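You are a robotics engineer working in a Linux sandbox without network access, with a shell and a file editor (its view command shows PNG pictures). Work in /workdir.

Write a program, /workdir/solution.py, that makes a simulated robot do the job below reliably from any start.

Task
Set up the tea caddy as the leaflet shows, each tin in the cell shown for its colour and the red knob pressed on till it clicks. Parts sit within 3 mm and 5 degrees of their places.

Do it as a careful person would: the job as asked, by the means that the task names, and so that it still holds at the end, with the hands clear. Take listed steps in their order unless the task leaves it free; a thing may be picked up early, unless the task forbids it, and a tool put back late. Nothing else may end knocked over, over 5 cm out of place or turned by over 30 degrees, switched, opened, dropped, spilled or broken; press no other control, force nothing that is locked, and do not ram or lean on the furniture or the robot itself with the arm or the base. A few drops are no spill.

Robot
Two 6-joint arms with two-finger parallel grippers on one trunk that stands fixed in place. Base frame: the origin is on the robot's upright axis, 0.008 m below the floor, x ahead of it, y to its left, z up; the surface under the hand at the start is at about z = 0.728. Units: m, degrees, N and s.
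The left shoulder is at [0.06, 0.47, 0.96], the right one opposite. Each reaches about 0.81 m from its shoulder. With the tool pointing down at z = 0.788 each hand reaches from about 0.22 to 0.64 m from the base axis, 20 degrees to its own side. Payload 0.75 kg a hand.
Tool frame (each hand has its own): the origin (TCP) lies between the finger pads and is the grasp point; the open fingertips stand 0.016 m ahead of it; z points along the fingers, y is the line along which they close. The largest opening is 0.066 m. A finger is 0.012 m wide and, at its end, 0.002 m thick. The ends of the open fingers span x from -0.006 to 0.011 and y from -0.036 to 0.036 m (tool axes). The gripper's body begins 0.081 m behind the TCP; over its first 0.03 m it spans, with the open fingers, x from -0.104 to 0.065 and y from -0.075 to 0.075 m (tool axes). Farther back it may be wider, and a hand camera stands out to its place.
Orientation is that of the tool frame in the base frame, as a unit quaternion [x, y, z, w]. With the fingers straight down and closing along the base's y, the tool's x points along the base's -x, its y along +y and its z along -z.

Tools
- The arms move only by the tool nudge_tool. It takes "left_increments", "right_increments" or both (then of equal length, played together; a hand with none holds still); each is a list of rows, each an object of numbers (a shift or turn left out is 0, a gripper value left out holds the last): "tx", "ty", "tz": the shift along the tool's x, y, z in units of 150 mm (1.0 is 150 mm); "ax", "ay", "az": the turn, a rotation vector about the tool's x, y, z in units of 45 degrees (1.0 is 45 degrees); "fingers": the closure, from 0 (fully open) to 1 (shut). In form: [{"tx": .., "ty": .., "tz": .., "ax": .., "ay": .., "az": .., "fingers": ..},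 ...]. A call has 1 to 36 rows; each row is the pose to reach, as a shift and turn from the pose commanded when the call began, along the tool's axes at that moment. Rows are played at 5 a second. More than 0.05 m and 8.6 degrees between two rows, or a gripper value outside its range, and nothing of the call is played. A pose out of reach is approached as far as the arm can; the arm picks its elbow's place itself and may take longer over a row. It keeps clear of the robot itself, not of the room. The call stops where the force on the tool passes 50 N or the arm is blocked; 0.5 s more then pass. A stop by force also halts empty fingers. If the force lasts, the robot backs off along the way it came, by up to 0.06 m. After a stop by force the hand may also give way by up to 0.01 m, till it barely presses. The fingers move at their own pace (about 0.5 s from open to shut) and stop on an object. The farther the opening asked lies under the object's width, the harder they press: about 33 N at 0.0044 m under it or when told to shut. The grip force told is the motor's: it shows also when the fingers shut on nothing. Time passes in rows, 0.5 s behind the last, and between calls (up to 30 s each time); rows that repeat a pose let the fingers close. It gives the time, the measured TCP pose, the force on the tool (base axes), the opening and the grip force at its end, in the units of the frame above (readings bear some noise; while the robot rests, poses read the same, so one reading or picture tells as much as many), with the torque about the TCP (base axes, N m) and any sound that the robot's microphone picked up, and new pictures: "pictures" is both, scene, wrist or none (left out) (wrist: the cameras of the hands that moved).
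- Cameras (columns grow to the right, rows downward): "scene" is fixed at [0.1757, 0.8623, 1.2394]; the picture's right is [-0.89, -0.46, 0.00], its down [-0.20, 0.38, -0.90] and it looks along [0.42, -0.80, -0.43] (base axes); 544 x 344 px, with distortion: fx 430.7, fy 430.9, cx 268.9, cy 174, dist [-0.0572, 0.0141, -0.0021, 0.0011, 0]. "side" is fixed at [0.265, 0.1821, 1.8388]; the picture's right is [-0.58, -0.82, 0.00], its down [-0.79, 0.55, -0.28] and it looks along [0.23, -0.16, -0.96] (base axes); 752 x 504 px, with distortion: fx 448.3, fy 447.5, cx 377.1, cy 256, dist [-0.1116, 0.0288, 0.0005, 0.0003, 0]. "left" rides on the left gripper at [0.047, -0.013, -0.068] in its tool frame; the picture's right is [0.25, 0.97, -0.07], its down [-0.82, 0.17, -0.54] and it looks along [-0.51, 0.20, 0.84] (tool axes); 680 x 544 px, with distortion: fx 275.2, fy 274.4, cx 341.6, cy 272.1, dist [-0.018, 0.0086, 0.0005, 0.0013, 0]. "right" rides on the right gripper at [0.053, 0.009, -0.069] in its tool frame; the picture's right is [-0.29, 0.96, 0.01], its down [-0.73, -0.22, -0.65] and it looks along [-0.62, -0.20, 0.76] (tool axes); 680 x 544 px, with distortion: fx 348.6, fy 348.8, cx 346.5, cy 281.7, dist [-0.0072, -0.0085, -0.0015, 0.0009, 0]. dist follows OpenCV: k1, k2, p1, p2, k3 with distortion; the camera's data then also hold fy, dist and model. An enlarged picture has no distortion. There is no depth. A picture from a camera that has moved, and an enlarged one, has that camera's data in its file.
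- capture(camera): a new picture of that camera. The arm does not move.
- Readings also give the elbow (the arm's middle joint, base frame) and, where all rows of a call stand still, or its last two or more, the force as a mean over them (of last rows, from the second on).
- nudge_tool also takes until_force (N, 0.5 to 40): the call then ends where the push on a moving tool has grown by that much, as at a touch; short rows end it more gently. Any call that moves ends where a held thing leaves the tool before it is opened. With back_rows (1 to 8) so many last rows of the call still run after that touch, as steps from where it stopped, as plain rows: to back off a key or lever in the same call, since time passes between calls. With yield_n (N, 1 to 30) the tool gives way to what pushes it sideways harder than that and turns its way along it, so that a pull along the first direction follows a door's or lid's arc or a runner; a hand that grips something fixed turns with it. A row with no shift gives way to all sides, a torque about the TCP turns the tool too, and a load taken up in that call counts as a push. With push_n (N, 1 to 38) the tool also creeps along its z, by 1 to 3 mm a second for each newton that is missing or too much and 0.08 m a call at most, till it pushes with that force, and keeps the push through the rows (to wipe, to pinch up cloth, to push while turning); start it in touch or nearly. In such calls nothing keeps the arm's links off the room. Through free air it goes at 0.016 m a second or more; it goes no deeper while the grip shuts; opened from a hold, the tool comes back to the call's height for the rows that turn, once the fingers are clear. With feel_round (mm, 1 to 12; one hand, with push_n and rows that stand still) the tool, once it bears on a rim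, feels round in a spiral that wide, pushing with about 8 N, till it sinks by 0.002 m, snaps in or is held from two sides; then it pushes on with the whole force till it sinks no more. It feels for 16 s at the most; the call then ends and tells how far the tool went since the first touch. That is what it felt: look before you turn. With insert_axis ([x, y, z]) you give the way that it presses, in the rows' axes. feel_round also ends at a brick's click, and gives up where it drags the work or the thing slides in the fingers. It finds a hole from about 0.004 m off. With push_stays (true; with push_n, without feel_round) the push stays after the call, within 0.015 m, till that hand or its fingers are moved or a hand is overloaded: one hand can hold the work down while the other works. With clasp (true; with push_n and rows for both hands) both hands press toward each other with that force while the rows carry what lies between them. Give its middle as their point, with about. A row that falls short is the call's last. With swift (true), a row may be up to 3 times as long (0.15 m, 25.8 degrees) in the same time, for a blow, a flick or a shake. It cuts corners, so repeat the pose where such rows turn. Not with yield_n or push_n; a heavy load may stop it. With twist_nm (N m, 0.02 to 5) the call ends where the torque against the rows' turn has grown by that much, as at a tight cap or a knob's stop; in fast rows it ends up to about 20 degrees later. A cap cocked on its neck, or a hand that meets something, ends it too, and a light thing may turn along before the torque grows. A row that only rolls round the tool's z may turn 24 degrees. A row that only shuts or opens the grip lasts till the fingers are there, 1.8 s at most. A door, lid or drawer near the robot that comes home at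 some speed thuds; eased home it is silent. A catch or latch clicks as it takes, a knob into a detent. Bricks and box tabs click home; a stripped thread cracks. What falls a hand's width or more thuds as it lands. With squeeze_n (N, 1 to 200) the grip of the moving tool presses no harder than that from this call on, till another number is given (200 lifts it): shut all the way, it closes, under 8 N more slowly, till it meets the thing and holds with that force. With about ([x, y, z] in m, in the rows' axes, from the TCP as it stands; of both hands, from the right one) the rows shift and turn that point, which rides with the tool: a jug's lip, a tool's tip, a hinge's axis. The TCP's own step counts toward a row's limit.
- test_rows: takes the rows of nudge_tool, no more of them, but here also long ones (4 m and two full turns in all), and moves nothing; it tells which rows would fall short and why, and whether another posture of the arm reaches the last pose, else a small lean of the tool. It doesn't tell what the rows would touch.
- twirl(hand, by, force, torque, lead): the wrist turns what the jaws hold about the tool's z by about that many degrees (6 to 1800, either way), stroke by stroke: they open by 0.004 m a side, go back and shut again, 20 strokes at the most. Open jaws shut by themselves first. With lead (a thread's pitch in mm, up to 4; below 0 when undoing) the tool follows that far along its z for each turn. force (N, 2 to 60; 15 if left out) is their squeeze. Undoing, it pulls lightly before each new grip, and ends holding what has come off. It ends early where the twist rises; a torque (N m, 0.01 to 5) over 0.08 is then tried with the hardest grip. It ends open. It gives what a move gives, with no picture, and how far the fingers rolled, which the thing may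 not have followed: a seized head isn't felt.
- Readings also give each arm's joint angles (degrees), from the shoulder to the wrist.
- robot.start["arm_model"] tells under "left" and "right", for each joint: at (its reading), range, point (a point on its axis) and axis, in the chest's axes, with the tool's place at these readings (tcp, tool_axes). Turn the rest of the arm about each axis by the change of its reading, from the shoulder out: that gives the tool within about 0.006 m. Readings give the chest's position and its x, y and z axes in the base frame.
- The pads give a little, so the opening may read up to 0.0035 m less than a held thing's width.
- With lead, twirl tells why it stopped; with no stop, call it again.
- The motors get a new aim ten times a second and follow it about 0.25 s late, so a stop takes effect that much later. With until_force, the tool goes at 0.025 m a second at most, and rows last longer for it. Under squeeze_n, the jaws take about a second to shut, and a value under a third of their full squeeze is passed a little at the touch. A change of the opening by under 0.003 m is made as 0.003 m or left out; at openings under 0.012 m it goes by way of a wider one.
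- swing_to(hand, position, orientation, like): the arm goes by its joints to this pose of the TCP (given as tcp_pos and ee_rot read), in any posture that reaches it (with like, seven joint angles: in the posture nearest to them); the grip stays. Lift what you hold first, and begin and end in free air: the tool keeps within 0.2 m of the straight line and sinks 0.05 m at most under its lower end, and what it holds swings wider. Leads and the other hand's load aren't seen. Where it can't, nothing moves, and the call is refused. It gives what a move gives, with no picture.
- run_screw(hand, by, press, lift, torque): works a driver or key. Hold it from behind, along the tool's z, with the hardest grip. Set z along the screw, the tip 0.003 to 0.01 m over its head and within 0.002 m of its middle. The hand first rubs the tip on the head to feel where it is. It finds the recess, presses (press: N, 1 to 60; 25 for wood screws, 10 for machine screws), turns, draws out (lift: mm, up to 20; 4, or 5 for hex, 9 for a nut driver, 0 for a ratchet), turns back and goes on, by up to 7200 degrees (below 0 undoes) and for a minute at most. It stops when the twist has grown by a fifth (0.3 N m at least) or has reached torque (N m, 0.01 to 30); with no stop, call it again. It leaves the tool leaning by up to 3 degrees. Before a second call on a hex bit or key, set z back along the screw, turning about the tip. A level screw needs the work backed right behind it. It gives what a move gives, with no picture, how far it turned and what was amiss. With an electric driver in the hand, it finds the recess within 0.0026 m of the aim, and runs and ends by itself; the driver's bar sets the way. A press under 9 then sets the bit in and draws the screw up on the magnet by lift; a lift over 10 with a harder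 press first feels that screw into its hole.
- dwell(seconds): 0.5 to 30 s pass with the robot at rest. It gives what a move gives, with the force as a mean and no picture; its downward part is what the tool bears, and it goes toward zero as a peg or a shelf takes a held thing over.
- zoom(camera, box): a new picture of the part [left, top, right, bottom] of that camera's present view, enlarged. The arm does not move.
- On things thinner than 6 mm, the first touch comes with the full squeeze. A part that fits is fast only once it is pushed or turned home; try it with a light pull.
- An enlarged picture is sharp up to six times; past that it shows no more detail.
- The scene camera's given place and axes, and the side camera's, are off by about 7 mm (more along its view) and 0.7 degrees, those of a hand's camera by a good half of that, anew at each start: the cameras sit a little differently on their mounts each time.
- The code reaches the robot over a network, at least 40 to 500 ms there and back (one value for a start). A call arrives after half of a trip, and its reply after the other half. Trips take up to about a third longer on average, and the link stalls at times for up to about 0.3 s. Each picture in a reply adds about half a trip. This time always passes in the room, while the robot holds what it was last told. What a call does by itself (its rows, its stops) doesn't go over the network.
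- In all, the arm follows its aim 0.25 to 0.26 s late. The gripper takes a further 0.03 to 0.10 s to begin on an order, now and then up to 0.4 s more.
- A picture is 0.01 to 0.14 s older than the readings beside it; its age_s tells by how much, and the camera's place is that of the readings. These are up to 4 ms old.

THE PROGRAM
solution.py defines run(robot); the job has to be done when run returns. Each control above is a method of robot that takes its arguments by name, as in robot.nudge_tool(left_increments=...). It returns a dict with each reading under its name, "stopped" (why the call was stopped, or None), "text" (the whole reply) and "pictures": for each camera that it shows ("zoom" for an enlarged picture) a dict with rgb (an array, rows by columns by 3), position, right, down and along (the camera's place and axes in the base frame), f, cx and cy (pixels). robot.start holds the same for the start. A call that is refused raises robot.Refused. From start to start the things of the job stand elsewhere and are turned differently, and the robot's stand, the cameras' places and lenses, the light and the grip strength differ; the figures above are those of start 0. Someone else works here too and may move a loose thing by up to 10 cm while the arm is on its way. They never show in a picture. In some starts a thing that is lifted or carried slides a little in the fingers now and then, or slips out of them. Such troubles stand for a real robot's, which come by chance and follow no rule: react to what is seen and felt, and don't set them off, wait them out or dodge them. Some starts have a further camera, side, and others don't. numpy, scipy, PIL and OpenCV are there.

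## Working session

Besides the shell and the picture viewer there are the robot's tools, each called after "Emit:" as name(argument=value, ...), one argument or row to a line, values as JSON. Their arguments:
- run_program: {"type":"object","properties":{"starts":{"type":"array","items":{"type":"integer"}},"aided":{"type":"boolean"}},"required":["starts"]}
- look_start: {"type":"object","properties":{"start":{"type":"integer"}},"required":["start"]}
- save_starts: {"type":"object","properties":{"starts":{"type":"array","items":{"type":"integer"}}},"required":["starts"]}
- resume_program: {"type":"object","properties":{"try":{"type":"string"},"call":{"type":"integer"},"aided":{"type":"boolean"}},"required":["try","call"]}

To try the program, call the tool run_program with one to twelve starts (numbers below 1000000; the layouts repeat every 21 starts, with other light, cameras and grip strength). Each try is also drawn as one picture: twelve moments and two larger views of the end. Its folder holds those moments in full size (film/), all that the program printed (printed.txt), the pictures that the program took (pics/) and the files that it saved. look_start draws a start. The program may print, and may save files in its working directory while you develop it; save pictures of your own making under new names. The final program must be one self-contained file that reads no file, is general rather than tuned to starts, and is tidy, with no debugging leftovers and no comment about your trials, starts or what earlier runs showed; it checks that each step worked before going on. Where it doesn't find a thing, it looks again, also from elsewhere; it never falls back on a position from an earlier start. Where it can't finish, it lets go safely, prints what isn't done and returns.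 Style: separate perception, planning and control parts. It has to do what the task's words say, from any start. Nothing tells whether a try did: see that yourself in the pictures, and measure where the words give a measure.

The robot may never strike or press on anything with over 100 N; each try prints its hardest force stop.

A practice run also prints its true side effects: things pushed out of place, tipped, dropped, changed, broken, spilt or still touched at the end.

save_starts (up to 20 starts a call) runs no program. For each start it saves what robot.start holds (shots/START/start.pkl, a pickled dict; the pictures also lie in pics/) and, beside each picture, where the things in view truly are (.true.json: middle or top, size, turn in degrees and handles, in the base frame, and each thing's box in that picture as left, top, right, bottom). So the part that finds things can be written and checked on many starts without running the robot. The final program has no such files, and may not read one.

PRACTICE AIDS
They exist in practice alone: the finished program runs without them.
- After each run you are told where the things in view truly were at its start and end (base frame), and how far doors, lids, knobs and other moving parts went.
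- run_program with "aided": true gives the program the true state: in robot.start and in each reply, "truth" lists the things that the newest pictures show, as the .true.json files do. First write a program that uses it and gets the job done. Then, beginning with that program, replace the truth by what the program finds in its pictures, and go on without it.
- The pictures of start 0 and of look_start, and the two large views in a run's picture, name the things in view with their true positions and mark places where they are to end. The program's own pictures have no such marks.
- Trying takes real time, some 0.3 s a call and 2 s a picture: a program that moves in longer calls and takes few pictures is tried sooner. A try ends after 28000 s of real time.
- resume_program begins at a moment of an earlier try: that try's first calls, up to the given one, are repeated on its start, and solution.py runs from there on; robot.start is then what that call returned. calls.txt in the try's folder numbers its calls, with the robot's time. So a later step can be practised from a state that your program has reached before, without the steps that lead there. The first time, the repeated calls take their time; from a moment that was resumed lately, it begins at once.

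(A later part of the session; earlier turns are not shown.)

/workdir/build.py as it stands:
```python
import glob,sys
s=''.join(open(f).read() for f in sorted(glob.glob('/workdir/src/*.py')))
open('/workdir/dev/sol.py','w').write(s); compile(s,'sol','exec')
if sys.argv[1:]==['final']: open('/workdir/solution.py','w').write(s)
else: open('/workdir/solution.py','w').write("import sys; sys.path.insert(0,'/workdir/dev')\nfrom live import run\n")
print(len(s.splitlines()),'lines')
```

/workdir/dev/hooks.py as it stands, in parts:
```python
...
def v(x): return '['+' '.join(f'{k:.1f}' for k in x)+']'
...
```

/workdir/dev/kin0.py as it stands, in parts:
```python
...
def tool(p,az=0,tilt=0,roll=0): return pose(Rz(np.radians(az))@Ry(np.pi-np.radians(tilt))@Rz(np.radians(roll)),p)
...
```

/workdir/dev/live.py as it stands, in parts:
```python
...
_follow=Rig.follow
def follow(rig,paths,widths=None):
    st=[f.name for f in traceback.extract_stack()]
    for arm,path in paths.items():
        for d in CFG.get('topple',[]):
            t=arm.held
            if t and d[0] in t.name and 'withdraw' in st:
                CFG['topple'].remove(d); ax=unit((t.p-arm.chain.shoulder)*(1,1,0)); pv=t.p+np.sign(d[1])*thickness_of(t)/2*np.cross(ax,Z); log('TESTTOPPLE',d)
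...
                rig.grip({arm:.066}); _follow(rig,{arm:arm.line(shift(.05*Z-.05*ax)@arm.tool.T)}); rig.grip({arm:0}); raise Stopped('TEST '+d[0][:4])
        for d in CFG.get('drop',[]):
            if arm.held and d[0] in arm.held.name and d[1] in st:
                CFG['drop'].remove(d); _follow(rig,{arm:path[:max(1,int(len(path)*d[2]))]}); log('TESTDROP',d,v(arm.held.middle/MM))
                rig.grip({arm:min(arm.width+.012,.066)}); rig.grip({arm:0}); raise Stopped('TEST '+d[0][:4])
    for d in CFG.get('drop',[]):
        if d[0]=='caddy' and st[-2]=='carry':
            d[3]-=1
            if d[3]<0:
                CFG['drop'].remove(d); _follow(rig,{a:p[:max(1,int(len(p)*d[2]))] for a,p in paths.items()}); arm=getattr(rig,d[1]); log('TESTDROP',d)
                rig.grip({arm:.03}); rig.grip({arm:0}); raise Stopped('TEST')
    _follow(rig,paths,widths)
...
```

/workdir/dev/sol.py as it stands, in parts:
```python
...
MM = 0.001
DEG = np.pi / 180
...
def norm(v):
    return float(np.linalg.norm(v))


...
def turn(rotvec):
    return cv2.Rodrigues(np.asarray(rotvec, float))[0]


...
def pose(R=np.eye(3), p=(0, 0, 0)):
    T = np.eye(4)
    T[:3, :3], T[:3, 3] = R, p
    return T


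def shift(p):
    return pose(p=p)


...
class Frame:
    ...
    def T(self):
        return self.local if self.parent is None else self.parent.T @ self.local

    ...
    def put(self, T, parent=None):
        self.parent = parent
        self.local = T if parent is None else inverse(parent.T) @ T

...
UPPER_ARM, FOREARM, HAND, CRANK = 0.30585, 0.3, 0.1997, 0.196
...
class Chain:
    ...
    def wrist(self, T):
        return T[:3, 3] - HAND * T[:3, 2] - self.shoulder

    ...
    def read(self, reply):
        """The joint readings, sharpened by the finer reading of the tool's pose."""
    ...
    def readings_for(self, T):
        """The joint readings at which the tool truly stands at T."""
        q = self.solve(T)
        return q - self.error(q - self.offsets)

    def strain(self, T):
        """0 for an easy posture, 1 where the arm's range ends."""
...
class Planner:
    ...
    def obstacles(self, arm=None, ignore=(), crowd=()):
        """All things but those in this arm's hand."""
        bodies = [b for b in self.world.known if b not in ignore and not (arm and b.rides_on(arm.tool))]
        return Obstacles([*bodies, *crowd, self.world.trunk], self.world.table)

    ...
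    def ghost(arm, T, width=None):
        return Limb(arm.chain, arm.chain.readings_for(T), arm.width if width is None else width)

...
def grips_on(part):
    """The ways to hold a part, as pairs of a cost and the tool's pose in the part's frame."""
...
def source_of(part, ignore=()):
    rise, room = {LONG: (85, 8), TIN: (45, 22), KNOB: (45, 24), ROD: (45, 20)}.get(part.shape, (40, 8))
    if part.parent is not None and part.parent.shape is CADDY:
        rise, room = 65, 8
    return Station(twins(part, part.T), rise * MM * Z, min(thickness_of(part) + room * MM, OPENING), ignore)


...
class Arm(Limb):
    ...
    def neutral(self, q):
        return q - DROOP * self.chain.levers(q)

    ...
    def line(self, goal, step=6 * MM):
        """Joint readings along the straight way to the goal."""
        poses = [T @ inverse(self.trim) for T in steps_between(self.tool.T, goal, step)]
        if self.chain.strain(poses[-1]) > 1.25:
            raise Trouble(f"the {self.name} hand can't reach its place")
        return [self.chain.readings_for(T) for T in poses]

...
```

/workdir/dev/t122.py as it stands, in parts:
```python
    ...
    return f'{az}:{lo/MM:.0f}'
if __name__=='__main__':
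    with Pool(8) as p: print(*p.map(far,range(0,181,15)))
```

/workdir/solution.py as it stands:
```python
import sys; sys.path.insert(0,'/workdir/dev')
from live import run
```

Emit:
run_program(
  starts=[1,4,8,11,16,18],
  aided=true,
)

```text
start 1: the program ran to its end; ended at 216 s after 134 calls; force stops 0; side effects: the hand isn't clear of tea chest; picture: runs/067_start1/film.png
truly, at the start (base frame, m): tea caddy middle [0.593, 0.037, 0.805], turned -91.0 degrees; short divider middle [0.523, 0.42, 0.754], turned -117.0 degrees; short divider middle [0.561, 0.4, 0.754], turned -117.0 degrees; short divider middle [0.599, 0.381, 0.754], turned -117.0 degrees; long divider middle [0.637, 0.362, 0.754], turned -117.0 degrees; tea menu card middle [0.674, 0.342, 0.791], turned -117.0 degrees; assam tea tin middle [0.357, -0.154, 0.767], turned -141.0 degrees; green tea tin middle [0.743, -0.331, 0.767], turned -86.0 degrees; chamomile tea tin middle [0.618, -0.352, 0.767], turned -73.0 degrees; mint tea tin middle [0.415, -0.393, 0.767], turned -149.0 degrees; rooibos tea tin middle [0.672, -0.25, 0.767], turned -117.0 degrees; berry tea tin middle [0.578, -0.204, 0.767], turned -79.0 degrees; jasmine tea tin middle [0.587, -0.277, 0.767], turned -167.0 degrees; chai tea tin middle [0.717, -0.165, 0.767], turned -96.0 degrees; caddy handle middle [0.435, 0.049, 0.747], turned 11.0 degrees; handle knob middle [0.492, -0.157, 0.733], turned -127.0 degrees
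truly, at the end (base frame, m): tea caddy middle [0.288, 0.018, 0.805], turned -90.0 degrees; short divider middle [0.523, 0.42, 0.754], turned -117.0 degrees; short divider middle [0.561, 0.4, 0.754], turned -117.0 degrees; short divider middle [0.599, 0.381, 0.754], turned -117.0 degrees; long divider middle [0.637, 0.362, 0.754], turned -117.0 degrees; tea menu card middle [0.674, 0.342, 0.791], turned -117.0 degrees; assam tea tin middle [0.395, -0.223, 0.767], turned -156.0 degrees; green tea tin middle [0.743, -0.331, 0.767], turned -86.0 degrees; chamomile tea tin middle [0.618, -0.352, 0.767], turned -73.0 degrees; mint tea tin middle [0.415, -0.393, 0.767], turned -149.0 degrees; rooibos tea tin middle [0.672, -0.25, 0.767], turned -117.0 degrees; berry tea tin middle [0.578, -0.204, 0.767], turned -79.0 degrees; jasmine tea tin middle [0.587, -0.277, 0.767], turned -167.0 degrees; chai tea tin middle [0.315, -0.085, 0.775], turned -171.0 degrees; caddy handle middle [0.435, 0.049, 0.747], turned 11.0 degrees; handle knob middle [0.492, -0.157, 0.733], turned -127.0 degrees
110  right hand can't reach its place. line<move_by<withdraw<fetch<lowe| DONE 130 JUDGE n=2 worst black tin 0.7 tinbelief 0.1

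start 4: the program ran to its end; ended at 518 s after 336 calls; force stops 0; side effects: none; picture: runs/067_start4/film.png
truly, at the start (base frame, m): tea caddy middle [0.621, 0.12, 0.812], turned -84.0 degrees; short divider middle [0.428, 0.393, 0.761], turned -72.0 degrees; short divider middle [0.467, 0.406, 0.761], turned -72.0 degrees; short divider middle [0.507, 0.419, 0.761], turned -72.0 degrees; long divider middle [0.547, 0.432, 0.761], turned -72.0 degrees; tea menu card middle [0.587, 0.445, 0.799], turned -72.0 degrees; assam tea tin middle [0.576, -0.214, 0.774], turned -131.0 degrees; green tea tin middle [0.718, -0.124, 0.774], turned -73.0 degrees; chamomile tea tin middle [0.652, -0.342, 0.774], turned -43.0 degrees; mint tea tin middle [0.612, -0.104, 0.774], turned -100.0 degrees; rooibos tea tin middle [0.672, -0.252, 0.774], turned -87.0 degrees; berry tea tin middle [0.494, -0.327, 0.774], turned -74.0 degrees; jasmine tea tin middle [0.423, -0.168, 0.774], turned -101.0 degrees; chai tea tin middle [0.751, -0.238, 0.774], turned -110.0 degrees; caddy handle middle [0.478, 0.102, 0.755], turned -1.0 degrees; handle knob middle [0.366, 0.022, 0.741], turned -112.0 degrees
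truly, at the end (base frame, m): tea caddy middle [0.302, 0.02, 0.812], turned -91.0 degrees; short divider middle [0.428, 0.393, 0.761], turned -72.0 degrees; short divider middle [0.467, 0.406, 0.761], turned -72.0 degrees; short divider middle [0.507, 0.419, 0.761], turned -72.0 degrees; long divider middle [0.547, 0.432, 0.761], turned -72.0 degrees; tea menu card middle [0.587, 0.445, 0.799], turned -72.0 degrees; assam tea tin middle [0.576, -0.214, 0.774], turned -131.0 degrees; green tea tin middle [0.261, 0.054, 0.783], turned 1.0 degrees; chamomile tea tin middle [0.652, -0.342, 0.774], turned -43.0 degrees; mint tea tin middle [0.601, -0.096, 0.774], turned -98.0 degrees; rooibos tea tin middle [0.669, -0.252, 0.774], turned -86.0 degrees; berry tea tin middle [0.494, -0.327, 0.774], turned -74.0 degrees; jasmine tea tin middle [0.439, -0.203, 0.774], turned -116.0 degrees; chai tea tin middle [0.33, -0.083, 0.783], turned 174.0 degrees; caddy handle middle [0.478, 0.102, 0.755], turned -1.0 degrees; handle knob middle [0.364, 0.254, 0.741], turned -81.0 degrees
138 a pose was out of reach. play<follow<move_by<withdraw<fet| 141 DROP play<follow<travel<hover<fetch<l| 215 a pose was out of reach. play<follow<move_by<withdraw<fet| DONE 332 JUDGE n=3 worst black tin 1.4 tinbelief 0.9

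start 8: the program ran to its end; ended at 320 s after 207 calls; force stops 0; side effects: none; picture: runs/067_start8/film.png
truly, at the start (base frame, m): tea caddy middle [0.622, 0.097, 0.792], turned -103.0 degrees; short divider middle [0.49, 0.427, 0.742], turned -106.0 degrees; short divider middle [0.53, 0.42, 0.742], turned -106.0 degrees; short divider middle [0.57, 0.409, 0.742], turned -106.0 degrees; long divider middle [0.609, 0.397, 0.742], turned -106.0 degrees; tea menu card middle [0.648, 0.386, 0.779], turned -106.0 degrees; assam tea tin middle [0.635, -0.176, 0.755], turned -114.0 degrees; green tea tin middle [0.561, -0.371, 0.755], turned -126.0 degrees; chamomile tea tin middle [0.431, -0.365, 0.755], turned -81.0 degrees; mint tea tin middle [0.433, -0.249, 0.755], turned -101.0 degrees; rooibos tea tin middle [0.725, -0.152, 0.755], turned -72.0 degrees; berry tea tin middle [0.737, -0.247, 0.755], turned -76.0 degrees; jasmine tea tin middle [0.549, -0.249, 0.755], turned -123.0 degrees; chai tea tin middle [0.624, -0.247, 0.755], turned -89.0 degrees; caddy handle middle [0.468, 0.136, 0.736], turned 177.0 degrees; handle knob middle [0.57, -0.154, 0.722], turned -85.0 degrees
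truly, at the end (base frame, m): tea caddy middle [0.303, 0.021, 0.792], turned -90.0 degrees; short divider middle [0.49, 0.427, 0.742], turned -106.0 degrees; short divider middle [0.53, 0.42, 0.742], turned -106.0 degrees; short divider middle [0.57, 0.409, 0.742], turned -106.0 degrees; long divider middle [0.609, 0.397, 0.742], turned -106.0 degrees; tea menu card middle [0.648, 0.386, 0.779], turned -106.0 degrees; assam tea tin middle [0.635, -0.176, 0.755], turned -114.0 degrees; green tea tin middle [0.561, -0.371, 0.755], turned -126.0 degrees; chamomile tea tin middle [0.431, -0.365, 0.755], turned -81.0 degrees; mint tea tin middle [0.433, -0.249, 0.755], turned -101.0 degrees; rooibos tea tin middle [0.33, 0.12, 0.763], turned 21.0 degrees; berry tea tin middle [0.331, 0.055, 0.763], turned 17.0 degrees; jasmine tea tin middle [0.549, -0.249, 0.755], turned -123.0 degrees; chai tea tin middle [0.624, -0.247, 0.755], turned -89.0 degrees; caddy handle middle [0.468, 0.136, 0.736], turned 177.0 degrees; handle knob middle [0.57, -0.154, 0.722], turned -85.0 degrees
94  right hand can't reach its place. line<move_by<withdraw<fetch<park| 156  right hand can't reach its place. line<move_by<withdraw<fetch<lowe| DONE 203 JUDGE n=3 worst purple tin 1.1 tinbelief 0.8

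start 11: the program ran to its end; ended at 437 s after 272 calls; force stops 0; side effects: the hand isn't clear of tea chest; picture: runs/067_start11/film.png
truly, at the start (base frame, m): tea caddy middle [0.617, 0.07, 0.802], turned -84.0 degrees; short divider middle [0.451, 0.394, 0.751], turned -63.0 degrees; short divider middle [0.488, 0.413, 0.751], turned -63.0 degrees; short divider middle [0.526, 0.433, 0.751], turned -63.0 degrees; long divider middle [0.564, 0.452, 0.751], turned -63.0 degrees; tea menu card middle [0.601, 0.472, 0.788], turned -63.0 degrees; assam tea tin middle [0.447, -0.298, 0.764], turned -131.0 degrees; green tea tin middle [0.653, -0.339, 0.764], turned -111.0 degrees; chamomile tea tin middle [0.753, -0.227, 0.764], turned -58.0 degrees; mint tea tin middle [0.379, -0.19, 0.764], turned -98.0 degrees; rooibos tea tin middle [0.585, -0.221, 0.764], turned -52.0 degrees; berry tea tin middle [0.693, -0.133, 0.764], turned -88.0 degrees; jasmine tea tin middle [0.662, -0.246, 0.764], turned -100.0 degrees; chai tea tin middle [0.544, -0.128, 0.764], turned -79.0 degrees; caddy handle middle [0.43, 0.054, 0.744], turned -159.0 degrees; handle knob middle [0.464, -0.196, 0.73], turned -116.0 degrees
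truly, at the end (base frame, m): tea caddy middle [0.281, 0.001, 0.802], turned -92.0 degrees; short divider middle [0.451, 0.394, 0.751], turned -63.0 degrees; short divider middle [0.488, 0.413, 0.751], turned -63.0 degrees; short divider middle [0.526, 0.433, 0.751], turned -63.0 degrees; long divider middle [0.564, 0.452, 0.751], turned -63.0 degrees; tea menu card middle [0.601, 0.472, 0.788], turned -63.0 degrees; assam tea tin middle [0.447, -0.298, 0.764], turned -131.0 degrees; green tea tin middle [0.653, -0.339, 0.764], turned -111.0 degrees; chamomile tea tin middle [0.239, -0.032, 0.772], turned 76.0 degrees; mint tea tin middle [0.335, -0.225, 0.764], turned -98.0 degrees; rooibos tea tin middle [0.585, -0.221, 0.764], turned -52.0 degrees; berry tea tin middle [0.31, 0.035, 0.772], turned -32.0 degrees; jasmine tea tin middle [0.666, -0.255, 0.764], turned -102.0 degrees; chai tea tin middle [0.544, -0.128, 0.764], turned -79.0 degrees; caddy handle middle [0.43, 0.054, 0.744], turned -159.0 degrees; handle knob middle [0.464, -0.196, 0.73], turned -116.0 degrees
121  right hand can't reach its place. line<move_by<withdraw<fetch<lowe| 126  caddy unseen. track<track<track_held<align<low| 238  right hand can't reach its place. line<move_by<withdraw<fetch<park| DONE 268 JUDGE n=3 worst yellow tin 0.7 tinbelief 0.8

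start 16: the program ran to its end; ended at 260 s after 159 calls; force stops 0; side effects: none; picture: runs/067_start16/film.png
truly, at the start (base frame, m): tea caddy middle [0.585, -0.062, 0.791], turned -90.0 degrees; short divider middle [0.463, 0.266, 0.745], turned -64.0 degrees; short divider middle [0.497, 0.283, 0.745], turned -64.0 degrees; short divider middle [0.531, 0.299, 0.745], turned -64.0 degrees; long divider middle [0.565, 0.316, 0.745], turned -64.0 degrees; tea menu card middle [0.599, 0.332, 0.779], turned -64.0 degrees; assam tea tin middle [0.646, -0.398, 0.757], turned -117.0 degrees; green tea tin middle [0.582, -0.486, 0.757], turned -105.0 degrees; chamomile tea tin middle [0.587, -0.285, 0.757], turned -49.0 degrees; mint tea tin middle [0.49, -0.381, 0.757], turned -105.0 degrees; rooibos tea tin middle [0.709, -0.152, 0.757], turned -83.0 degrees; berry tea tin middle [0.412, -0.367, 0.757], turned -34.0 degrees; jasmine tea tin middle [0.33, -0.331, 0.757], turned -134.0 degrees; chai tea tin middle [0.387, -0.436, 0.757], turned -53.0 degrees; caddy handle middle [0.439, -0.052, 0.739], turned 1.0 degrees; handle knob middle [0.445, -0.286, 0.727], turned -79.0 degrees
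truly, at the end (base frame, m): tea caddy middle [0.296, 0.02, 0.791], turned -90.0 degrees; short divider middle [0.463, 0.266, 0.745], turned -64.0 degrees; short divider middle [0.497, 0.283, 0.745], turned -64.0 degrees; short divider middle [0.531, 0.299, 0.745], turned -64.0 degrees; long divider middle [0.565, 0.316, 0.745], turned -64.0 degrees; tea menu card middle [0.599, 0.332, 0.779], turned -64.0 degrees; assam tea tin middle [0.646, -0.398, 0.757], turned -117.0 degrees; green tea tin middle [0.582, -0.486, 0.757], turned -105.0 degrees; chamomile tea tin middle [0.587, -0.285, 0.757], turned -49.0 degrees; mint tea tin middle [0.49, -0.381, 0.757], turned -105.0 degrees; rooibos tea tin middle [0.32, 0.111, 0.764], turned -10.0 degrees; berry tea tin middle [0.412, -0.367, 0.757], turned -34.0 degrees; jasmine tea tin middle [0.33, -0.331, 0.757], turned -134.0 degrees; chai tea tin middle [0.387, -0.436, 0.757], turned -53.0 degrees; caddy handle middle [0.439, -0.052, 0.739], turned 1.0 degrees; handle knob middle [0.445, -0.286, 0.727], turned -79.0 degrees
105  right hand can't reach its place. line<move_by<withdraw<fetch<lowe| DONE 155 JUDGE n=2 worst orange tin 1.0 tinbelief 0.1

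start 18: the program ran to its end; ended at 230 s after 135 calls; force stops 0; side effects: none; picture: runs/067_start18/film.png
truly, at the start (base frame, m): tea caddy middle [0.575, 0.031, 0.793], turned -91.0 degrees; short divider middle [0.505, 0.352, 0.744], turned -85.0 degrees; short divider middle [0.544, 0.356, 0.744], turned -85.0 degrees; short divider middle [0.584, 0.359, 0.744], turned -85.0 degrees; long divider middle [0.624, 0.357, 0.744], turned -86.0 degrees; tea menu card middle [0.664, 0.365, 0.78], turned -85.0 degrees; assam tea tin middle [0.682, -0.363, 0.757], turned -132.0 degrees; green tea tin middle [0.437, -0.389, 0.757], turned -142.0 degrees; chamomile tea tin middle [0.709, -0.188, 0.757], turned -34.0 degrees; mint tea tin middle [0.634, -0.217, 0.757], turned -97.0 degrees; rooibos tea tin middle [0.51, -0.365, 0.757], turned -86.0 degrees; berry tea tin middle [0.496, -0.253, 0.757], turned -66.0 degrees; jasmine tea tin middle [0.335, -0.244, 0.757], turned -120.0 degrees; chai tea tin middle [0.611, -0.333, 0.757], turned -72.0 degrees; caddy handle middle [0.424, 0.015, 0.738], turned -173.0 degrees; handle knob middle [0.306, -0.024, 0.725], turned -73.0 degrees
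truly, at the end (base frame, m): tea caddy middle [0.287, 0.019, 0.793], turned -90.0 degrees; short divider middle [0.505, 0.352, 0.744], turned -85.0 degrees; short divider middle [0.544, 0.356, 0.744], turned -85.0 degrees; short divider middle [0.584, 0.359, 0.744], turned -85.0 degrees; long divider middle [0.624, 0.357, 0.744], turned -86.0 degrees; tea menu card middle [0.664, 0.365, 0.78], turned -85.0 degrees; assam tea tin middle [0.682, -0.363, 0.757], turned -132.0 degrees; green tea tin middle [0.437, -0.389, 0.757], turned -142.0 degrees; chamomile tea tin middle [0.248, -0.014, 0.765], turned 130.0 degrees; mint tea tin middle [0.634, -0.217, 0.757], turned -97.0 degrees; rooibos tea tin middle [0.51, -0.365, 0.757], turned -86.0 degrees; berry tea tin middle [0.496, -0.253, 0.757], turned -66.0 degrees; jasmine tea tin middle [0.335, -0.244, 0.757], turned -120.0 degrees; chai tea tin middle [0.611, -0.333, 0.757], turned -72.0 degrees; caddy handle middle [0.424, 0.015, 0.738], turned -173.0 degrees; handle knob middle [0.493, -0.5, 0.725], turned -133.0 degrees
110  right hand can't reach its place. line<move_by<withdraw<fetch<lowe| DONE 131 JUDGE n=2 worst yellow tin 1.2 tinbelief 0.8
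```

```bash
cd /workdir && cp bak/solution_066.py solution.py
```

```text
(no output)
```

```bash
cd /workdir && python3 - <<'E'
s=open('dev/live.py').read()
old="                _follow(rig,{arm:arm.line(pose(turn(ax*d[1]*DEG),pv+d[2]*MM*ax+.006*Z)@shift(-pv)@arm.tool.T)})\n"
new="""                o=max([k for k in range(-10,d[2]+1) if arm.chain.strain(shift(k*MM*ax+.008*Z)@arm.tool.T)<1],default=0)
                _follow(rig,{arm:arm.line(shift(o*MM*ax+.008*Z)@arm.tool.T)}); _follow(rig,{arm:arm.line(arm.tool.T@pose(turn(Z*d[1]*DEG)))})
"""
assert old in s
open('dev/live.py','w').write(s.replace(old,new))
E
python3 build.py
```

```text
3183 lines
```

Emit:
run_program(
  starts=[1,4,8,11,16],
  aided=true,
)

```text
start 1: the program ran to its end; ended at 382 s after 243 calls; force stops 0; side effects: the hand isn't clear of tea chest; picture: runs/068_start1/film.png
truly, at the start (base frame, m): tea caddy middle [0.593, 0.037, 0.805], turned -91.0 degrees; short divider middle [0.523, 0.42, 0.754], turned -117.0 degrees; short divider middle [0.561, 0.4, 0.754], turned -117.0 degrees; short divider middle [0.599, 0.381, 0.754], turned -117.0 degrees; long divider middle [0.637, 0.362, 0.754], turned -117.0 degrees; tea menu card middle [0.674, 0.342, 0.791], turned -117.0 degrees; assam tea tin middle [0.357, -0.154, 0.767], turned -141.0 degrees; green tea tin middle [0.743, -0.331, 0.767], turned -86.0 degrees; chamomile tea tin middle [0.618, -0.352, 0.767], turned -73.0 degrees; mint tea tin middle [0.415, -0.393, 0.767], turned -149.0 degrees; rooibos tea tin middle [0.672, -0.25, 0.767], turned -117.0 degrees; berry tea tin middle [0.578, -0.204, 0.767], turned -79.0 degrees; jasmine tea tin middle [0.587, -0.277, 0.767], turned -167.0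 degrees; chai tea tin middle [0.717, -0.165, 0.767], turned -96.0 degrees; caddy handle middle [0.435, 0.049, 0.747], turned 11.0 degrees; handle knob middle [0.492, -0.157, 0.733], turned -127.0 degrees
truly, at the end (base frame, m): tea caddy middle [0.287, 0.018, 0.805], turned -90.0 degrees; short divider middle [0.523, 0.42, 0.754], turned -117.0 degrees; short divider middle [0.561, 0.4, 0.754], turned -117.0 degrees; short divider middle [0.599, 0.381, 0.754], turned -117.0 degrees; long divider middle [0.637, 0.362, 0.754], turned -117.0 degrees; tea menu card middle [0.674, 0.342, 0.791], turned -117.0 degrees; assam tea tin middle [0.396, -0.224, 0.767], turned -156.0 degrees; green tea tin middle [0.432, -0.501, 0.767], turned -145.0 degrees; chamomile tea tin middle [0.618, -0.352, 0.767], turned -73.0 degrees; mint tea tin middle [0.415, -0.393, 0.767], turned -149.0 degrees; rooibos tea tin middle [0.532, -0.446, 0.767], turned 33.0 degrees; berry tea tin middle [0.476, -0.303, 0.767], turned -109.0 degrees; jasmine tea tin middle [0.614, -0.508, 0.767], turned 178.0 degrees; chai tea tin middle [0.315, -0.086, 0.775], turned 55.0 degrees; caddy handle middle [0.435, 0.049, 0.747], turned 11.0 degrees; handle knob middle [0.492, -0.157, 0.733], turned -127.0 degrees
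112 TEST blac. move_by<withdraw<fetch<lower_tin| DONE 239 JUDGE n=2 worst black tin 1.1 tinbelief 0.3

start 4: the program ran to its end; ended at 516 s after 287 calls; force stops 0; side effects: none; picture: runs/068_start4/film.png
truly, at the start (base frame, m): tea caddy middle [0.621, 0.12, 0.812], turned -84.0 degrees; short divider middle [0.428, 0.393, 0.761], turned -72.0 degrees; short divider middle [0.467, 0.406, 0.761], turned -72.0 degrees; short divider middle [0.507, 0.419, 0.761], turned -72.0 degrees; long divider middle [0.547, 0.432, 0.761], turned -72.0 degrees; tea menu card middle [0.587, 0.445, 0.799], turned -72.0 degrees; assam tea tin middle [0.576, -0.214, 0.774], turned -131.0 degrees; green tea tin middle [0.718, -0.124, 0.774], turned -73.0 degrees; chamomile tea tin middle [0.652, -0.342, 0.774], turned -43.0 degrees; mint tea tin middle [0.612, -0.104, 0.774], turned -100.0 degrees; rooibos tea tin middle [0.672, -0.252, 0.774], turned -87.0 degrees; berry tea tin middle [0.494, -0.327, 0.774], turned -74.0 degrees; jasmine tea tin middle [0.423, -0.168, 0.774], turned -101.0 degrees; chai tea tin middle [0.751, -0.238, 0.774], turned -110.0 degrees; caddy handle middle [0.478, 0.102, 0.755], turned -1.0 degrees; handle knob middle [0.366, 0.022, 0.741], turned -112.0 degrees
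truly, at the end (base frame, m): tea caddy middle [0.303, 0.018, 0.812], turned -91.0 degrees; short divider middle [0.428, 0.393, 0.761], turned -72.0 degrees; short divider middle [0.467, 0.406, 0.761], turned -72.0 degrees; short divider middle [0.507, 0.419, 0.761], turned -72.0 degrees; long divider middle [0.547, 0.432, 0.761], turned -72.0 degrees; tea menu card middle [0.587, 0.445, 0.799], turned -72.0 degrees; assam tea tin middle [0.572, -0.198, 0.774], turned -123.0 degrees; green tea tin middle [0.718, -0.124, 0.774], turned -73.0 degrees; chamomile tea tin middle [0.6, -0.405, 0.774], turned -58.0 degrees; mint tea tin middle [0.612, -0.104, 0.774], turned -100.0 degrees; rooibos tea tin middle [0.478, -0.463, 0.774], turned -74.0 degrees; berry tea tin middle [0.494, -0.327, 0.774], turned -74.0 degrees; jasmine tea tin middle [0.44, -0.203, 0.774], turned -117.0 degrees; chai tea tin middle [0.773, -0.246, 0.755], turned -170.0 degrees; caddy handle middle [0.478, 0.102, 0.755], turned -1.0 degrees; handle knob middle [0.365, 0.255, 0.741], turned -82.0 degrees
133 TEST blac. move_by<withdraw<fetch<lower_tin| 140  hands can't get at the black tin. plan_access<plan_small<lower_tin| 147  hands can't get at the black tin. plan_access<plan_small<lower_tin| 156  hands can't get at the black tin. plan_access<plan_small<lower_tin| 178 DROP play<follow<move_by<withdraw<fet| 185  hands can't get at the black tin. plan_access<plan_small<lower_tin| LY 752 97° off8| 249 a pose was out of reach. play<follow<settle<reach_for<pic| 257  hands can't get at the black tin. plan_access<plan_small<lower_tin| LY 752 96° off8| 271 a pose was out of reach. play<follow<settle<reach_for<pic| 281  hands can't get at the black tin. plan_access<plan_small<lower_tin| GAVE UP JUDGE n=1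 worst caddy 0.0

start 8: the program ran to its end; ended at 351 s after 237 calls; force stops 0; side effects: none; picture: runs/068_start8/film.png
truly, at the start (base frame, m): tea caddy middle [0.622, 0.097, 0.792], turned -103.0 degrees; short divider middle [0.49, 0.427, 0.742], turned -106.0 degrees; short divider middle [0.53, 0.42, 0.742], turned -106.0 degrees; short divider middle [0.57, 0.409, 0.742], turned -106.0 degrees; long divider middle [0.609, 0.397, 0.742], turned -106.0 degrees; tea menu card middle [0.648, 0.386, 0.779], turned -106.0 degrees; assam tea tin middle [0.635, -0.176, 0.755], turned -114.0 degrees; green tea tin middle [0.561, -0.371, 0.755], turned -126.0 degrees; chamomile tea tin middle [0.431, -0.365, 0.755], turned -81.0 degrees; mint tea tin middle [0.433, -0.249, 0.755], turned -101.0 degrees; rooibos tea tin middle [0.725, -0.152, 0.755], turned -72.0 degrees; berry tea tin middle [0.737, -0.247, 0.755], turned -76.0 degrees; jasmine tea tin middle [0.549, -0.249, 0.755], turned -123.0 degrees; chai tea tin middle [0.624, -0.247, 0.755], turned -89.0 degrees; caddy handle middle [0.468, 0.136, 0.736], turned 177.0 degrees; handle knob middle [0.57, -0.154, 0.722], turned -85.0 degrees
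truly, at the end (base frame, m): tea caddy middle [0.306, 0.02, 0.792], turned -90.0 degrees; short divider middle [0.49, 0.427, 0.742], turned -106.0 degrees; short divider middle [0.53, 0.42, 0.742], turned -106.0 degrees; short divider middle [0.57, 0.409, 0.742], turned -106.0 degrees; long divider middle [0.609, 0.397, 0.742], turned -106.0 degrees; tea menu card middle [0.648, 0.386, 0.779], turned -106.0 degrees; assam tea tin middle [0.52, -0.061, 0.755], turned -118.0 degrees; green tea tin middle [0.561, -0.371, 0.755], turned -126.0 degrees; chamomile tea tin middle [0.431, -0.365, 0.755], turned -81.0 degrees; mint tea tin middle [0.433, -0.249, 0.755], turned -101.0 degrees; rooibos tea tin middle [0.333, 0.12, 0.763], turned 3.0 degrees; berry tea tin middle [0.333, 0.053, 0.763], turned 13.0 degrees; jasmine tea tin middle [0.549, -0.249, 0.755], turned -123.0 degrees; chai tea tin middle [0.639, -0.259, 0.755], turned -84.0 degrees; caddy handle middle [0.468, 0.136, 0.736], turned 177.0 degrees; handle knob middle [0.556, -0.155, 0.722], turned -68.0 degrees
93 a pose was out of reach. play<follow<move_by<withdraw<fet| 122  black tin unseen. size_up<reach_for<pick<fetch<low| 150 a pose was out of reach. play<follow<move_by<withdraw<fet| DONE 233 JUDGE n=3 worst orange tin 0.3 tinbelief 1.0

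start 11: the program ran to its end; ended at 729 s after 424 calls; force stops 0; side effects: none; picture: runs/068_start11/film.png
truly, at the start (base frame, m): tea caddy middle [0.617, 0.07, 0.802], turned -84.0 degrees; short divider middle [0.451, 0.394, 0.751], turned -63.0 degrees; short divider middle [0.488, 0.413, 0.751], turned -63.0 degrees; short divider middle [0.526, 0.433, 0.751], turned -63.0 degrees; long divider middle [0.564, 0.452, 0.751], turned -63.0 degrees; tea menu card middle [0.601, 0.472, 0.788], turned -63.0 degrees; assam tea tin middle [0.447, -0.298, 0.764], turned -131.0 degrees; green tea tin middle [0.653, -0.339, 0.764], turned -111.0 degrees; chamomile tea tin middle [0.753, -0.227, 0.764], turned -58.0 degrees; mint tea tin middle [0.379, -0.19, 0.764], turned -98.0 degrees; rooibos tea tin middle [0.585, -0.221, 0.764], turned -52.0 degrees; berry tea tin middle [0.693, -0.133, 0.764], turned -88.0 degrees; jasmine tea tin middle [0.662, -0.246, 0.764], turned -100.0 degrees; chai tea tin middle [0.544, -0.128, 0.764], turned -79.0 degrees; caddy handle middle [0.43, 0.054, 0.744], turned -159.0 degrees; handle knob middle [0.464, -0.196, 0.73], turned -116.0 degrees
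truly, at the end (base frame, m): tea caddy middle [0.281, 0.021, 0.802], turned -90.0 degrees; short divider middle [0.451, 0.394, 0.751], turned -63.0 degrees; short divider middle [0.488, 0.413, 0.751], turned -63.0 degrees; short divider middle [0.526, 0.433, 0.751], turned -63.0 degrees; long divider middle [0.564, 0.452, 0.751], turned -63.0 degrees; tea menu card middle [0.601, 0.472, 0.788], turned -63.0 degrees; assam tea tin middle [0.447, -0.298, 0.764], turned -131.0 degrees; green tea tin middle [0.653, -0.339, 0.764], turned -111.0 degrees; chamomile tea tin middle [0.752, -0.219, 0.744], turned -165.0 degrees; mint tea tin middle [0.335, -0.224, 0.764], turned -98.0 degrees; rooibos tea tin middle [0.524, -0.261, 0.764], turned -51.0 degrees; berry tea tin middle [0.311, 0.056, 0.772], turned -72.0 degrees; jasmine tea tin middle [0.535, -0.39, 0.764], turned -100.0 degrees; chai tea tin middle [0.541, -0.126, 0.764], turned -79.0 degrees; caddy handle middle [0.43, 0.054, 0.744], turned -159.0 degrees; handle knob middle [0.464, -0.196, 0.73], turned -116.0 degrees
125 TEST purp. move_by<withdraw<fetch<lower_tin| 170 TEST yell. move_by<withdraw<fetch<park<plan| 179  orange tin unseen. track<size_up<reach_for<pick<fet| LY 727 112° off8| 318  hands can't get at the yellow tin. plan_access<plan_small<lower_tin| 326  hands can't get at the yellow tin. plan_access<plan_small<lower_tin| 335  hands can't get at the yellow tin. plan_access<plan_small<lower_tin| 344  hands can't get at the yellow tin. plan_access<plan_small<lower_tin| LY 745 93° off0| 361 a pose was out of reach. play<follow<settle<reach_for<pic| 368  hands can't get at the yellow tin. plan_access<plan_small<lower_tin| LY 745 92° off0| 388 a pose was out of reach. play<follow<settle<reach_for<pic|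 398  hands can't get at the yellow tin. plan_access<plan_small<lower_tin| LY 746 91° off0| 411  right hand can't reach its place. line<settle<reach_for<pick<fetch| 418  hands can't get at the yellow tin. plan_access<plan_small<lower_tin| GAVE UP JUDGE n=2 worst purple tin 2.0 tinbelief 0.3

start 16: the program ran to its end; ended at 248 s after 144 calls; force stops 0; side effects: none; picture: runs/068_start16/film.png
truly, at the start (base frame, m): tea caddy middle [0.585, -0.062, 0.791], turned -90.0 degrees; short divider middle [0.463, 0.266, 0.745], turned -64.0 degrees; short divider middle [0.497, 0.283, 0.745], turned -64.0 degrees; short divider middle [0.531, 0.299, 0.745], turned -64.0 degrees; long divider middle [0.565, 0.316, 0.745], turned -64.0 degrees; tea menu card middle [0.599, 0.332, 0.779], turned -64.0 degrees; assam tea tin middle [0.646, -0.398, 0.757], turned -117.0 degrees; green tea tin middle [0.582, -0.486, 0.757], turned -105.0 degrees; chamomile tea tin middle [0.587, -0.285, 0.757], turned -49.0 degrees; mint tea tin middle [0.49, -0.381, 0.757], turned -105.0 degrees; rooibos tea tin middle [0.709, -0.152, 0.757], turned -83.0 degrees; berry tea tin middle [0.412, -0.367, 0.757], turned -34.0 degrees; jasmine tea tin middle [0.33, -0.331, 0.757], turned -134.0 degrees; chai tea tin middle [0.387, -0.436, 0.757], turned -53.0 degrees; caddy handle middle [0.439, -0.052, 0.739], turned 1.0 degrees; handle knob middle [0.445, -0.286, 0.727], turned -79.0 degrees
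truly, at the end (base frame, m): tea caddy middle [0.295, 0.022, 0.791], turned -90.0 degrees; short divider middle [0.463, 0.266, 0.745], turned -64.0 degrees; short divider middle [0.497, 0.283, 0.745], turned -64.0 degrees; short divider middle [0.531, 0.299, 0.745], turned -64.0 degrees; long divider middle [0.565, 0.316, 0.745], turned -64.0 degrees; tea menu card middle [0.599, 0.332, 0.779], turned -64.0 degrees; assam tea tin middle [0.646, -0.398, 0.757], turned -117.0 degrees; green tea tin middle [0.582, -0.486, 0.757], turned -105.0 degrees; chamomile tea tin middle [0.587, -0.285, 0.757], turned -49.0 degrees; mint tea tin middle [0.49, -0.381, 0.757], turned -105.0 degrees; rooibos tea tin middle [0.319, 0.115, 0.764], turned -38.0 degrees; berry tea tin middle [0.412, -0.367, 0.757], turned -34.0 degrees; jasmine tea tin middle [0.33, -0.331, 0.757], turned -134.0 degrees; chai tea tin middle [0.387, -0.436, 0.757], turned -53.0 degrees; caddy handle middle [0.439, -0.052, 0.739], turned 1.0 degrees; handle knob middle [0.445, -0.286, 0.727], turned -79.0 degrees
104 TEST oran. move_by<withdraw<fetch<lower_tin| DONE 140 JUDGE n=2 worst orange tin 1.1 tinbelief 0.0
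```

```bash
cd /workdir && cp bak/solution_066.py solution.py
```

```text
(no output)
```

```bash
cd /workdir; grep -a -A22 "LY 745 93" runs/068_start11/log.txt | cut -c1-330; echo; grep -a -A18 "LY 752 97" runs/068_start4/log.txt | cut -c1-330; grep -n "def settle" -A24 src/i_control.py; grep -n "def line" -A16 src/i_control.py; grep -n "out of reach" -B14 -A3 src/i_control.py
```

```text
353 592s LY 745 93° off0
354 597s    . travel r 16 [743.7 -199.5 803.0] over [0.3 0.7 -7.7] w 65.6 F [-6.3 -3.3 1.8]
356 597s   fit trial | yellow tin 157 0.44 [-1.9 -2.7 -0.1 0.4 1.3 0.0] | hand  [0.0 0.3 0.2 -0.0 -0.1 -0.0]
356 597s   fit trial | yellow tin 163 0.33 [-4.1 -2.7 0.2 0.8 4.1 -0.0] | hand  [0.0 0.0 0.0 -0.0 -0.0 -0.0]
357 600s    . settle r 3 [741.1 -203.5 792.2] over [3.2 -3.2 11.2] w 65.6 F [8.4 3.8 -2.3]
358 601s    . settle r 2 [741.9 -205.3 795.5] over [3.2 -2.4 11.3] w 65.6 F [8.2 3.8 -2.5]
358 601s   settle 2 [-0.9 -0.8 -2.3] [0.3 0.1 0.3]
359 603s !! ['right hand out of reach, approached as far as the arm can: row 5 (row 5: joint 2 at its end (1 is at the shoulder); short by 0.006 m and 0.0 degrees)'] [0.3471, 0.3209, 1.0481] [0.7409, -0.2208, 0.7775]
361 604s PRINT 361 Trouble: a pose was out of reach. play<follow<settle<reach_for<pic
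361 604s RECOVER yellow tin
361 604s REVIEW yellow tin
362 606s    . travel l 2 [342.3 329.8 1048.8] over [-0.5 -0.6 0.1] w 58.1 F [0.1 -0.3 -0.6]
362 606s WATCH right
363 608s    . travel r 10 [648.7 -186.2 1012.4] over [-3.3 2.0 5.8] w 65.6 F [5.9 3.7 0.4]
364 608s WATCH right
365 611s    . travel r 8 [664.9 -299.4 998.3] over [-0.9 0.2 6.3] w 65.6 F [6.6 0.1 0.0]
366 611s WATCH right
367 614s    . travel r 8 [591.0 -354.8 1152.5] over [-3.2 -3.6 1.9] w 65.6 F [5.0 0.7 1.5]
368 614s   gone [] of 2
368 614s STAND_IN yellow tin
368 614s PRINT 368 Trouble: the hands can't get at the yellow tin. plan_access<plan_small<lower_tin
368 614s RECOVER yellow tin
369 617s    . travel l 2 [342.2 329.7 1048.8] over [-0.5 -0.5 0.1] w 58.1 F [0.3 0.2 0.6]

243 431s LY 752 97° off8
244 436s    . travel r 19 [755.4 -212.2 814.8] over [0.5 -0.0 -7.0] w 65.5 F [-7.8 -2.6 2.1]
245 436s   fit trial | black tin 41 0.80 [2.1 -0.6 -0.2 0.5 -0.1 -0.0] | hand  [0.1 0.1 0.2 0.0 0.0 0.0]
246 438s    . settle r 2 [755.4 -213.8 813.7] over [1.6 -4.8 6.0] w 65.5 F [5.3 1.7 -2.3]
246 438s   settle 1 [0.0 2.0 0.5] [-0.0 -0.1 0.1]
247 440s !! ['right hand out of reach, approached as far as the arm can: row 5 (row 5: joint 2 at its end (1 is at the shoulder); short by 0.006 m and 0.0 degrees)'] [0.3409, 0.3251, 1.0655] [0.7548, -0.2232, 0.8007]
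249 441s PRINT 249 Trouble: a pose was out of reach. play<follow<settle<reach_for<pic
249 441s RECOVER black tin
250 443s    . move_by r 3 [753.6 -215.4 807.7] over [1.7 -0.8 9.9] w 65.5 F [9.1 2.9 -2.2]
250 443s REVIEW black tin
251 444s    . travel l 2 [339.3 332.5 1061.8] over [-0.8 0.4 -0.3] w 34.2 F [0.7 -0.6 0.6]
251 444s WATCH right
252 450s    . travel r 28 [679.0 -298.2 1018.6] over [-2.7 -1.8 7.4] w 65.5 F [8.0 0.4 1.5]
253 450s WATCH right
254 452s    . travel r 7 [640.8 -199.2 1000.1] over [-0.3 -2.2 8.1] w 65.5 F [6.3 3.6 1.7]
255 452s WATCH right
256 457s    . travel r 17 [690.1 -390.6 1071.5] over [-1.9 -0.7 7.0] w 65.5 F [6.5 -1.1 0.7]
257 457s   gone [] of 2
257 457s STAND_IN black tin
160:    def settle(self, arm, goal, within=1.2 * MM, points=PINCH, step=6 * MM, tries=6):
161-        """Go straight to the goal, and correct until the given points of the tool are there or it touches down."""
162-        far_off = 0
163-        for done in range(tries):
164-            miss = np.linalg.norm(apply(goal, points) - apply(arm.tool.T, points), axis=-1).max()
165-            far_off, touching = far_off + 1 if miss > 9 * MM else 0, done and self.bears(arm)
166-            if far_off > (0 if touching else 2):
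167-                arm.forget_leads()
168-                self.reset_aim(arm)
169-                raise Stopped(f"something is in the {arm.name} hand's way")
170-            if touching:
171-                return self.relax(arm)
172-            if miss < within and norm(difference(goal, arm.tool.T)[3:]) < 0.8 * DEG:
173-                return
174-            self.follow({arm: arm.line(goal, step)})
175-
176-    def feed(self, arm, goal, way, point=PINCH, force=3.0, stride=12 * MM):
177-        """Advance along `way` to the goal in growing steps, pressing with the force (N) on whatever blocks.
178-
179-        Returns the distance that is left.
180-        """
181-        def miss():
182-            return apply(goal, point) - apply(arm.tool.T, point)
183-
184-        step, stalls, aside = 4 * MM, 0, np.zeros(3)
56:    def line(self, goal, step=6 * MM):
57-        """Joint readings along the straight way to the goal."""
58-        poses = [T @ inverse(self.trim) for T in steps_between(self.tool.T, goal, step)]
59-        if self.chain.strain(poses[-1]) > 1.25:
60-            raise Trouble(f"the {self.name} hand can't reach its place")
61-        return [self.chain.readings_for(T) for T in poses]
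62-
63-    def aims_for(self, path):
64-        """The motors' aims that draw the joints along a path of readings; the first takes up the slack."""
65-        aims, aim, resting = [], self.aim, self.q
66-        self.heading = np.zeros(6)
67-        for q in path:
68-            moves = np.abs(q - resting) > FINEST
69-            lead = np.where(q > resting, self.leads[1], self.leads[-1])
70-            if not aims:
71-                aims.append(np.where(moves & ((q > resting) != (aim > self.neutral(resting) + lead)),
72-                                     self.neutral(resting) + lead, aim))
133-    def play(self, aims, widths=None):
134-        """Send each arm's aims as rows, with the fingers' opening where one is given."""
135-        aims = {arm: arm.in_rows(path) for arm, path in aims.items()}
136-        count = max(map(len, aims.values()))
137-        for first in range(0, count, MOST_ROWS):
138-            rows, ends = {}, {}
139-            for arm, path in aims.items():
140-                part = [path[min(k, len(path) - 1)] for k in range(first, min(first + MOST_ROWS, count))]
141-                grip = {"fingers": float(np.clip(1 - widths[arm] / OPENING, 0, 1))} if arm in (widths or {}) else {}
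142-                origin, ends[arm] = arm.chain.forward(arm.aim), part[-1]
143-                rows[arm.name + "_increments"] = [{**row_between(origin, arm.chain.forward(q)), **grip} for q in part]
144-            self._call(self.robot.nudge_tool, **rows)
145-            for arm, aim in ends.items():
146-                arm.aim = aim
147:            why = self.reply["stopped"] or ("out of reach" in self.reply["text"] and "a pose was out of reach")
148-            if why:
149-                for arm in self.arms:
150-                    self.reset_aim(arm)
```

```bash
cd /workdir && cat > dev/t123.py <<'E'
from hooks import *
def load(run):
    f=sorted(glob.glob(f'/workdir/runs/{run}/ck_*.pkl'),key=lambda f:int(f.split('_')[-1][:-4]))[-1]
    J=pickle.load(open(f,'rb'))[0]; w2=pickle.load(open(f'/workdir/runs/{run}/world.pkl','rb'))
    for c,t in w2.tins.items():
        if t.parent is None: J.world.tins[c].put(t.T)
    return J
if __name__=='__main__':
  for run,c in(('068_start11','yellow'),('068_start4','black')):
    J=load(run); P,R,tin=J.planner,J.right,J.world.tins[c]; src=source_of(tin); ob=P.obstacles(None,(tin,)); rows=[]; C=R.chain
    ob.floor=np.clip(tin.bottom,ob.floor-.005,ob.floor)
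    print(run,v(tin.middle/MM),v(tin.T[:3,2]*10),'table',round(J.world.table,4),round(tin.bottom,4),'lim',v(C.limits[1]/DEG),v(C.limits[2]/DEG),'off',v(C.offsets/DEG),'leads',v(R.leads[1]/DEG),'L',UPPER_ARM,FOREARM,HAND)
    for cost,g in grips_on(tin):
        for k,T in enumerate(src.poses):
            A=T@g
            if A[2,2]<0 and C.strain(A)<1.25:
                gap=ob.gap(P.ghost(R,A,src.width).outer,.02); q=C.readings_for(A)
                if gap>-.002: rows.append('%.2f up %.2f gap %.1f cost %.1f reach %.0f q2 %.1f aim2 %.1f lean %.0f'%(C.strain(A),C.strain(shift(src.way_out)@A),gap/MM,cost,norm(C.wrist(A))/MM,q[1]/DEG,(R.neutral(q)+R.leads[1])[1]/DEG,np.arccos(-A[2,2])/DEG))
    print(*sorted(rows)[:10],sep='\n')
E
cd dev && python3 t123.py
```

```text
068_start11 [761.7 -205.2 743.3] [3.4 -9.4 -0.7] table 0.7193 0.7153 lim [-104.0 70.0] [2.0 178.0] off [0.7 -0.2 -0.0 1.5 -2.9 -1.9] leads [0.2 0.8 0.4 0.0 -0.1 0.1] L 0.30585 0.3 0.1997
1.00 up 1.31 gap 4.5 cost 5.0 reach 596 q2 77.4 aim2 76.7 lean 56
1.05 up 1.19 gap 2.9 cost 5.0 reach 597 q2 74.9 aim2 74.2 lean 45
1.06 up 1.22 gap 2.9 cost 5.0 reach 598 q2 75.5 aim2 74.8 lean 45
1.06 up 1.23 gap 8.9 cost 5.0 reach 598 q2 75.6 aim2 74.9 lean 47
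1.08 up 1.23 gap 9.7 cost 5.0 reach 598 q2 75.4 aim2 74.7 lean 45
1.09 up 1.27 gap 1.7 cost 5.0 reach 599 q2 76.1 aim2 75.3 lean 45
1.09 up 1.28 gap 2.9 cost 5.0 reach 599 q2 76.3 aim2 75.6 lean 47
1.19 up 1.06 gap 6.6 cost 5.0 reach 602 q2 79.4 aim2 78.7 lean 51
1.23 up 1.12 gap 0.8 cost 0.9 reach 603 q2 79.8 aim2 79.1 lean 46
1.23 up 1.12 gap 2.4 cost 1.1 reach 603 q2 79.4 aim2 78.7 lean 45
068_start4 [777.7 -241.9 751.9] [1.9 -9.8 0.0] table 0.7287 0.727 lim [-104.0 70.0] [2.0 178.0] off [0.8 0.5 -0.1 -0.6 -1.2 1.7] leads [0.4 0.6 0.5 0.3 -0.0 0.4] L 0.30585 0.3 0.1997
1.01 up 1.13 gap 1.8 cost 5.0 reach 596 q2 74.6 aim2 73.6 lean 50
1.08 up 1.21 gap 1.8 cost 5.0 reach 598 q2 75.7 aim2 74.7 lean 50
1.15 up 1.08 gap 3.9 cost 5.0 reach 601 q2 75.9 aim2 74.9 lean 46
1.15 up 1.08 gap 3.9 cost 5.0 reach 601 q2 76.0 aim2 75.0 lean 46
1.19 up 0.73 gap 1.8 cost 5.0 reach 584 q2 69.4 aim2 68.4 lean 50
1.20 up 0.73 gap 1.8 cost 5.0 reach 584 q2 69.4 aim2 68.5 lean 50
1.20 up 1.11 gap 3.4 cost 5.0 reach 602 q2 77.5 aim2 76.6 lean 48
1.23 up 1.15 gap 3.9 cost 5.0 reach 603 q2 77.6 aim2 76.7 lean 46
1.24 up 1.15 gap -1.7 cost 0.9 reach 603 q2 78.5 aim2 77.5 lean 45
1.25 up 1.16 gap -1.7 cost 0.9 reach 603 q2 78.7 aim2 77.8 lean 45
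```

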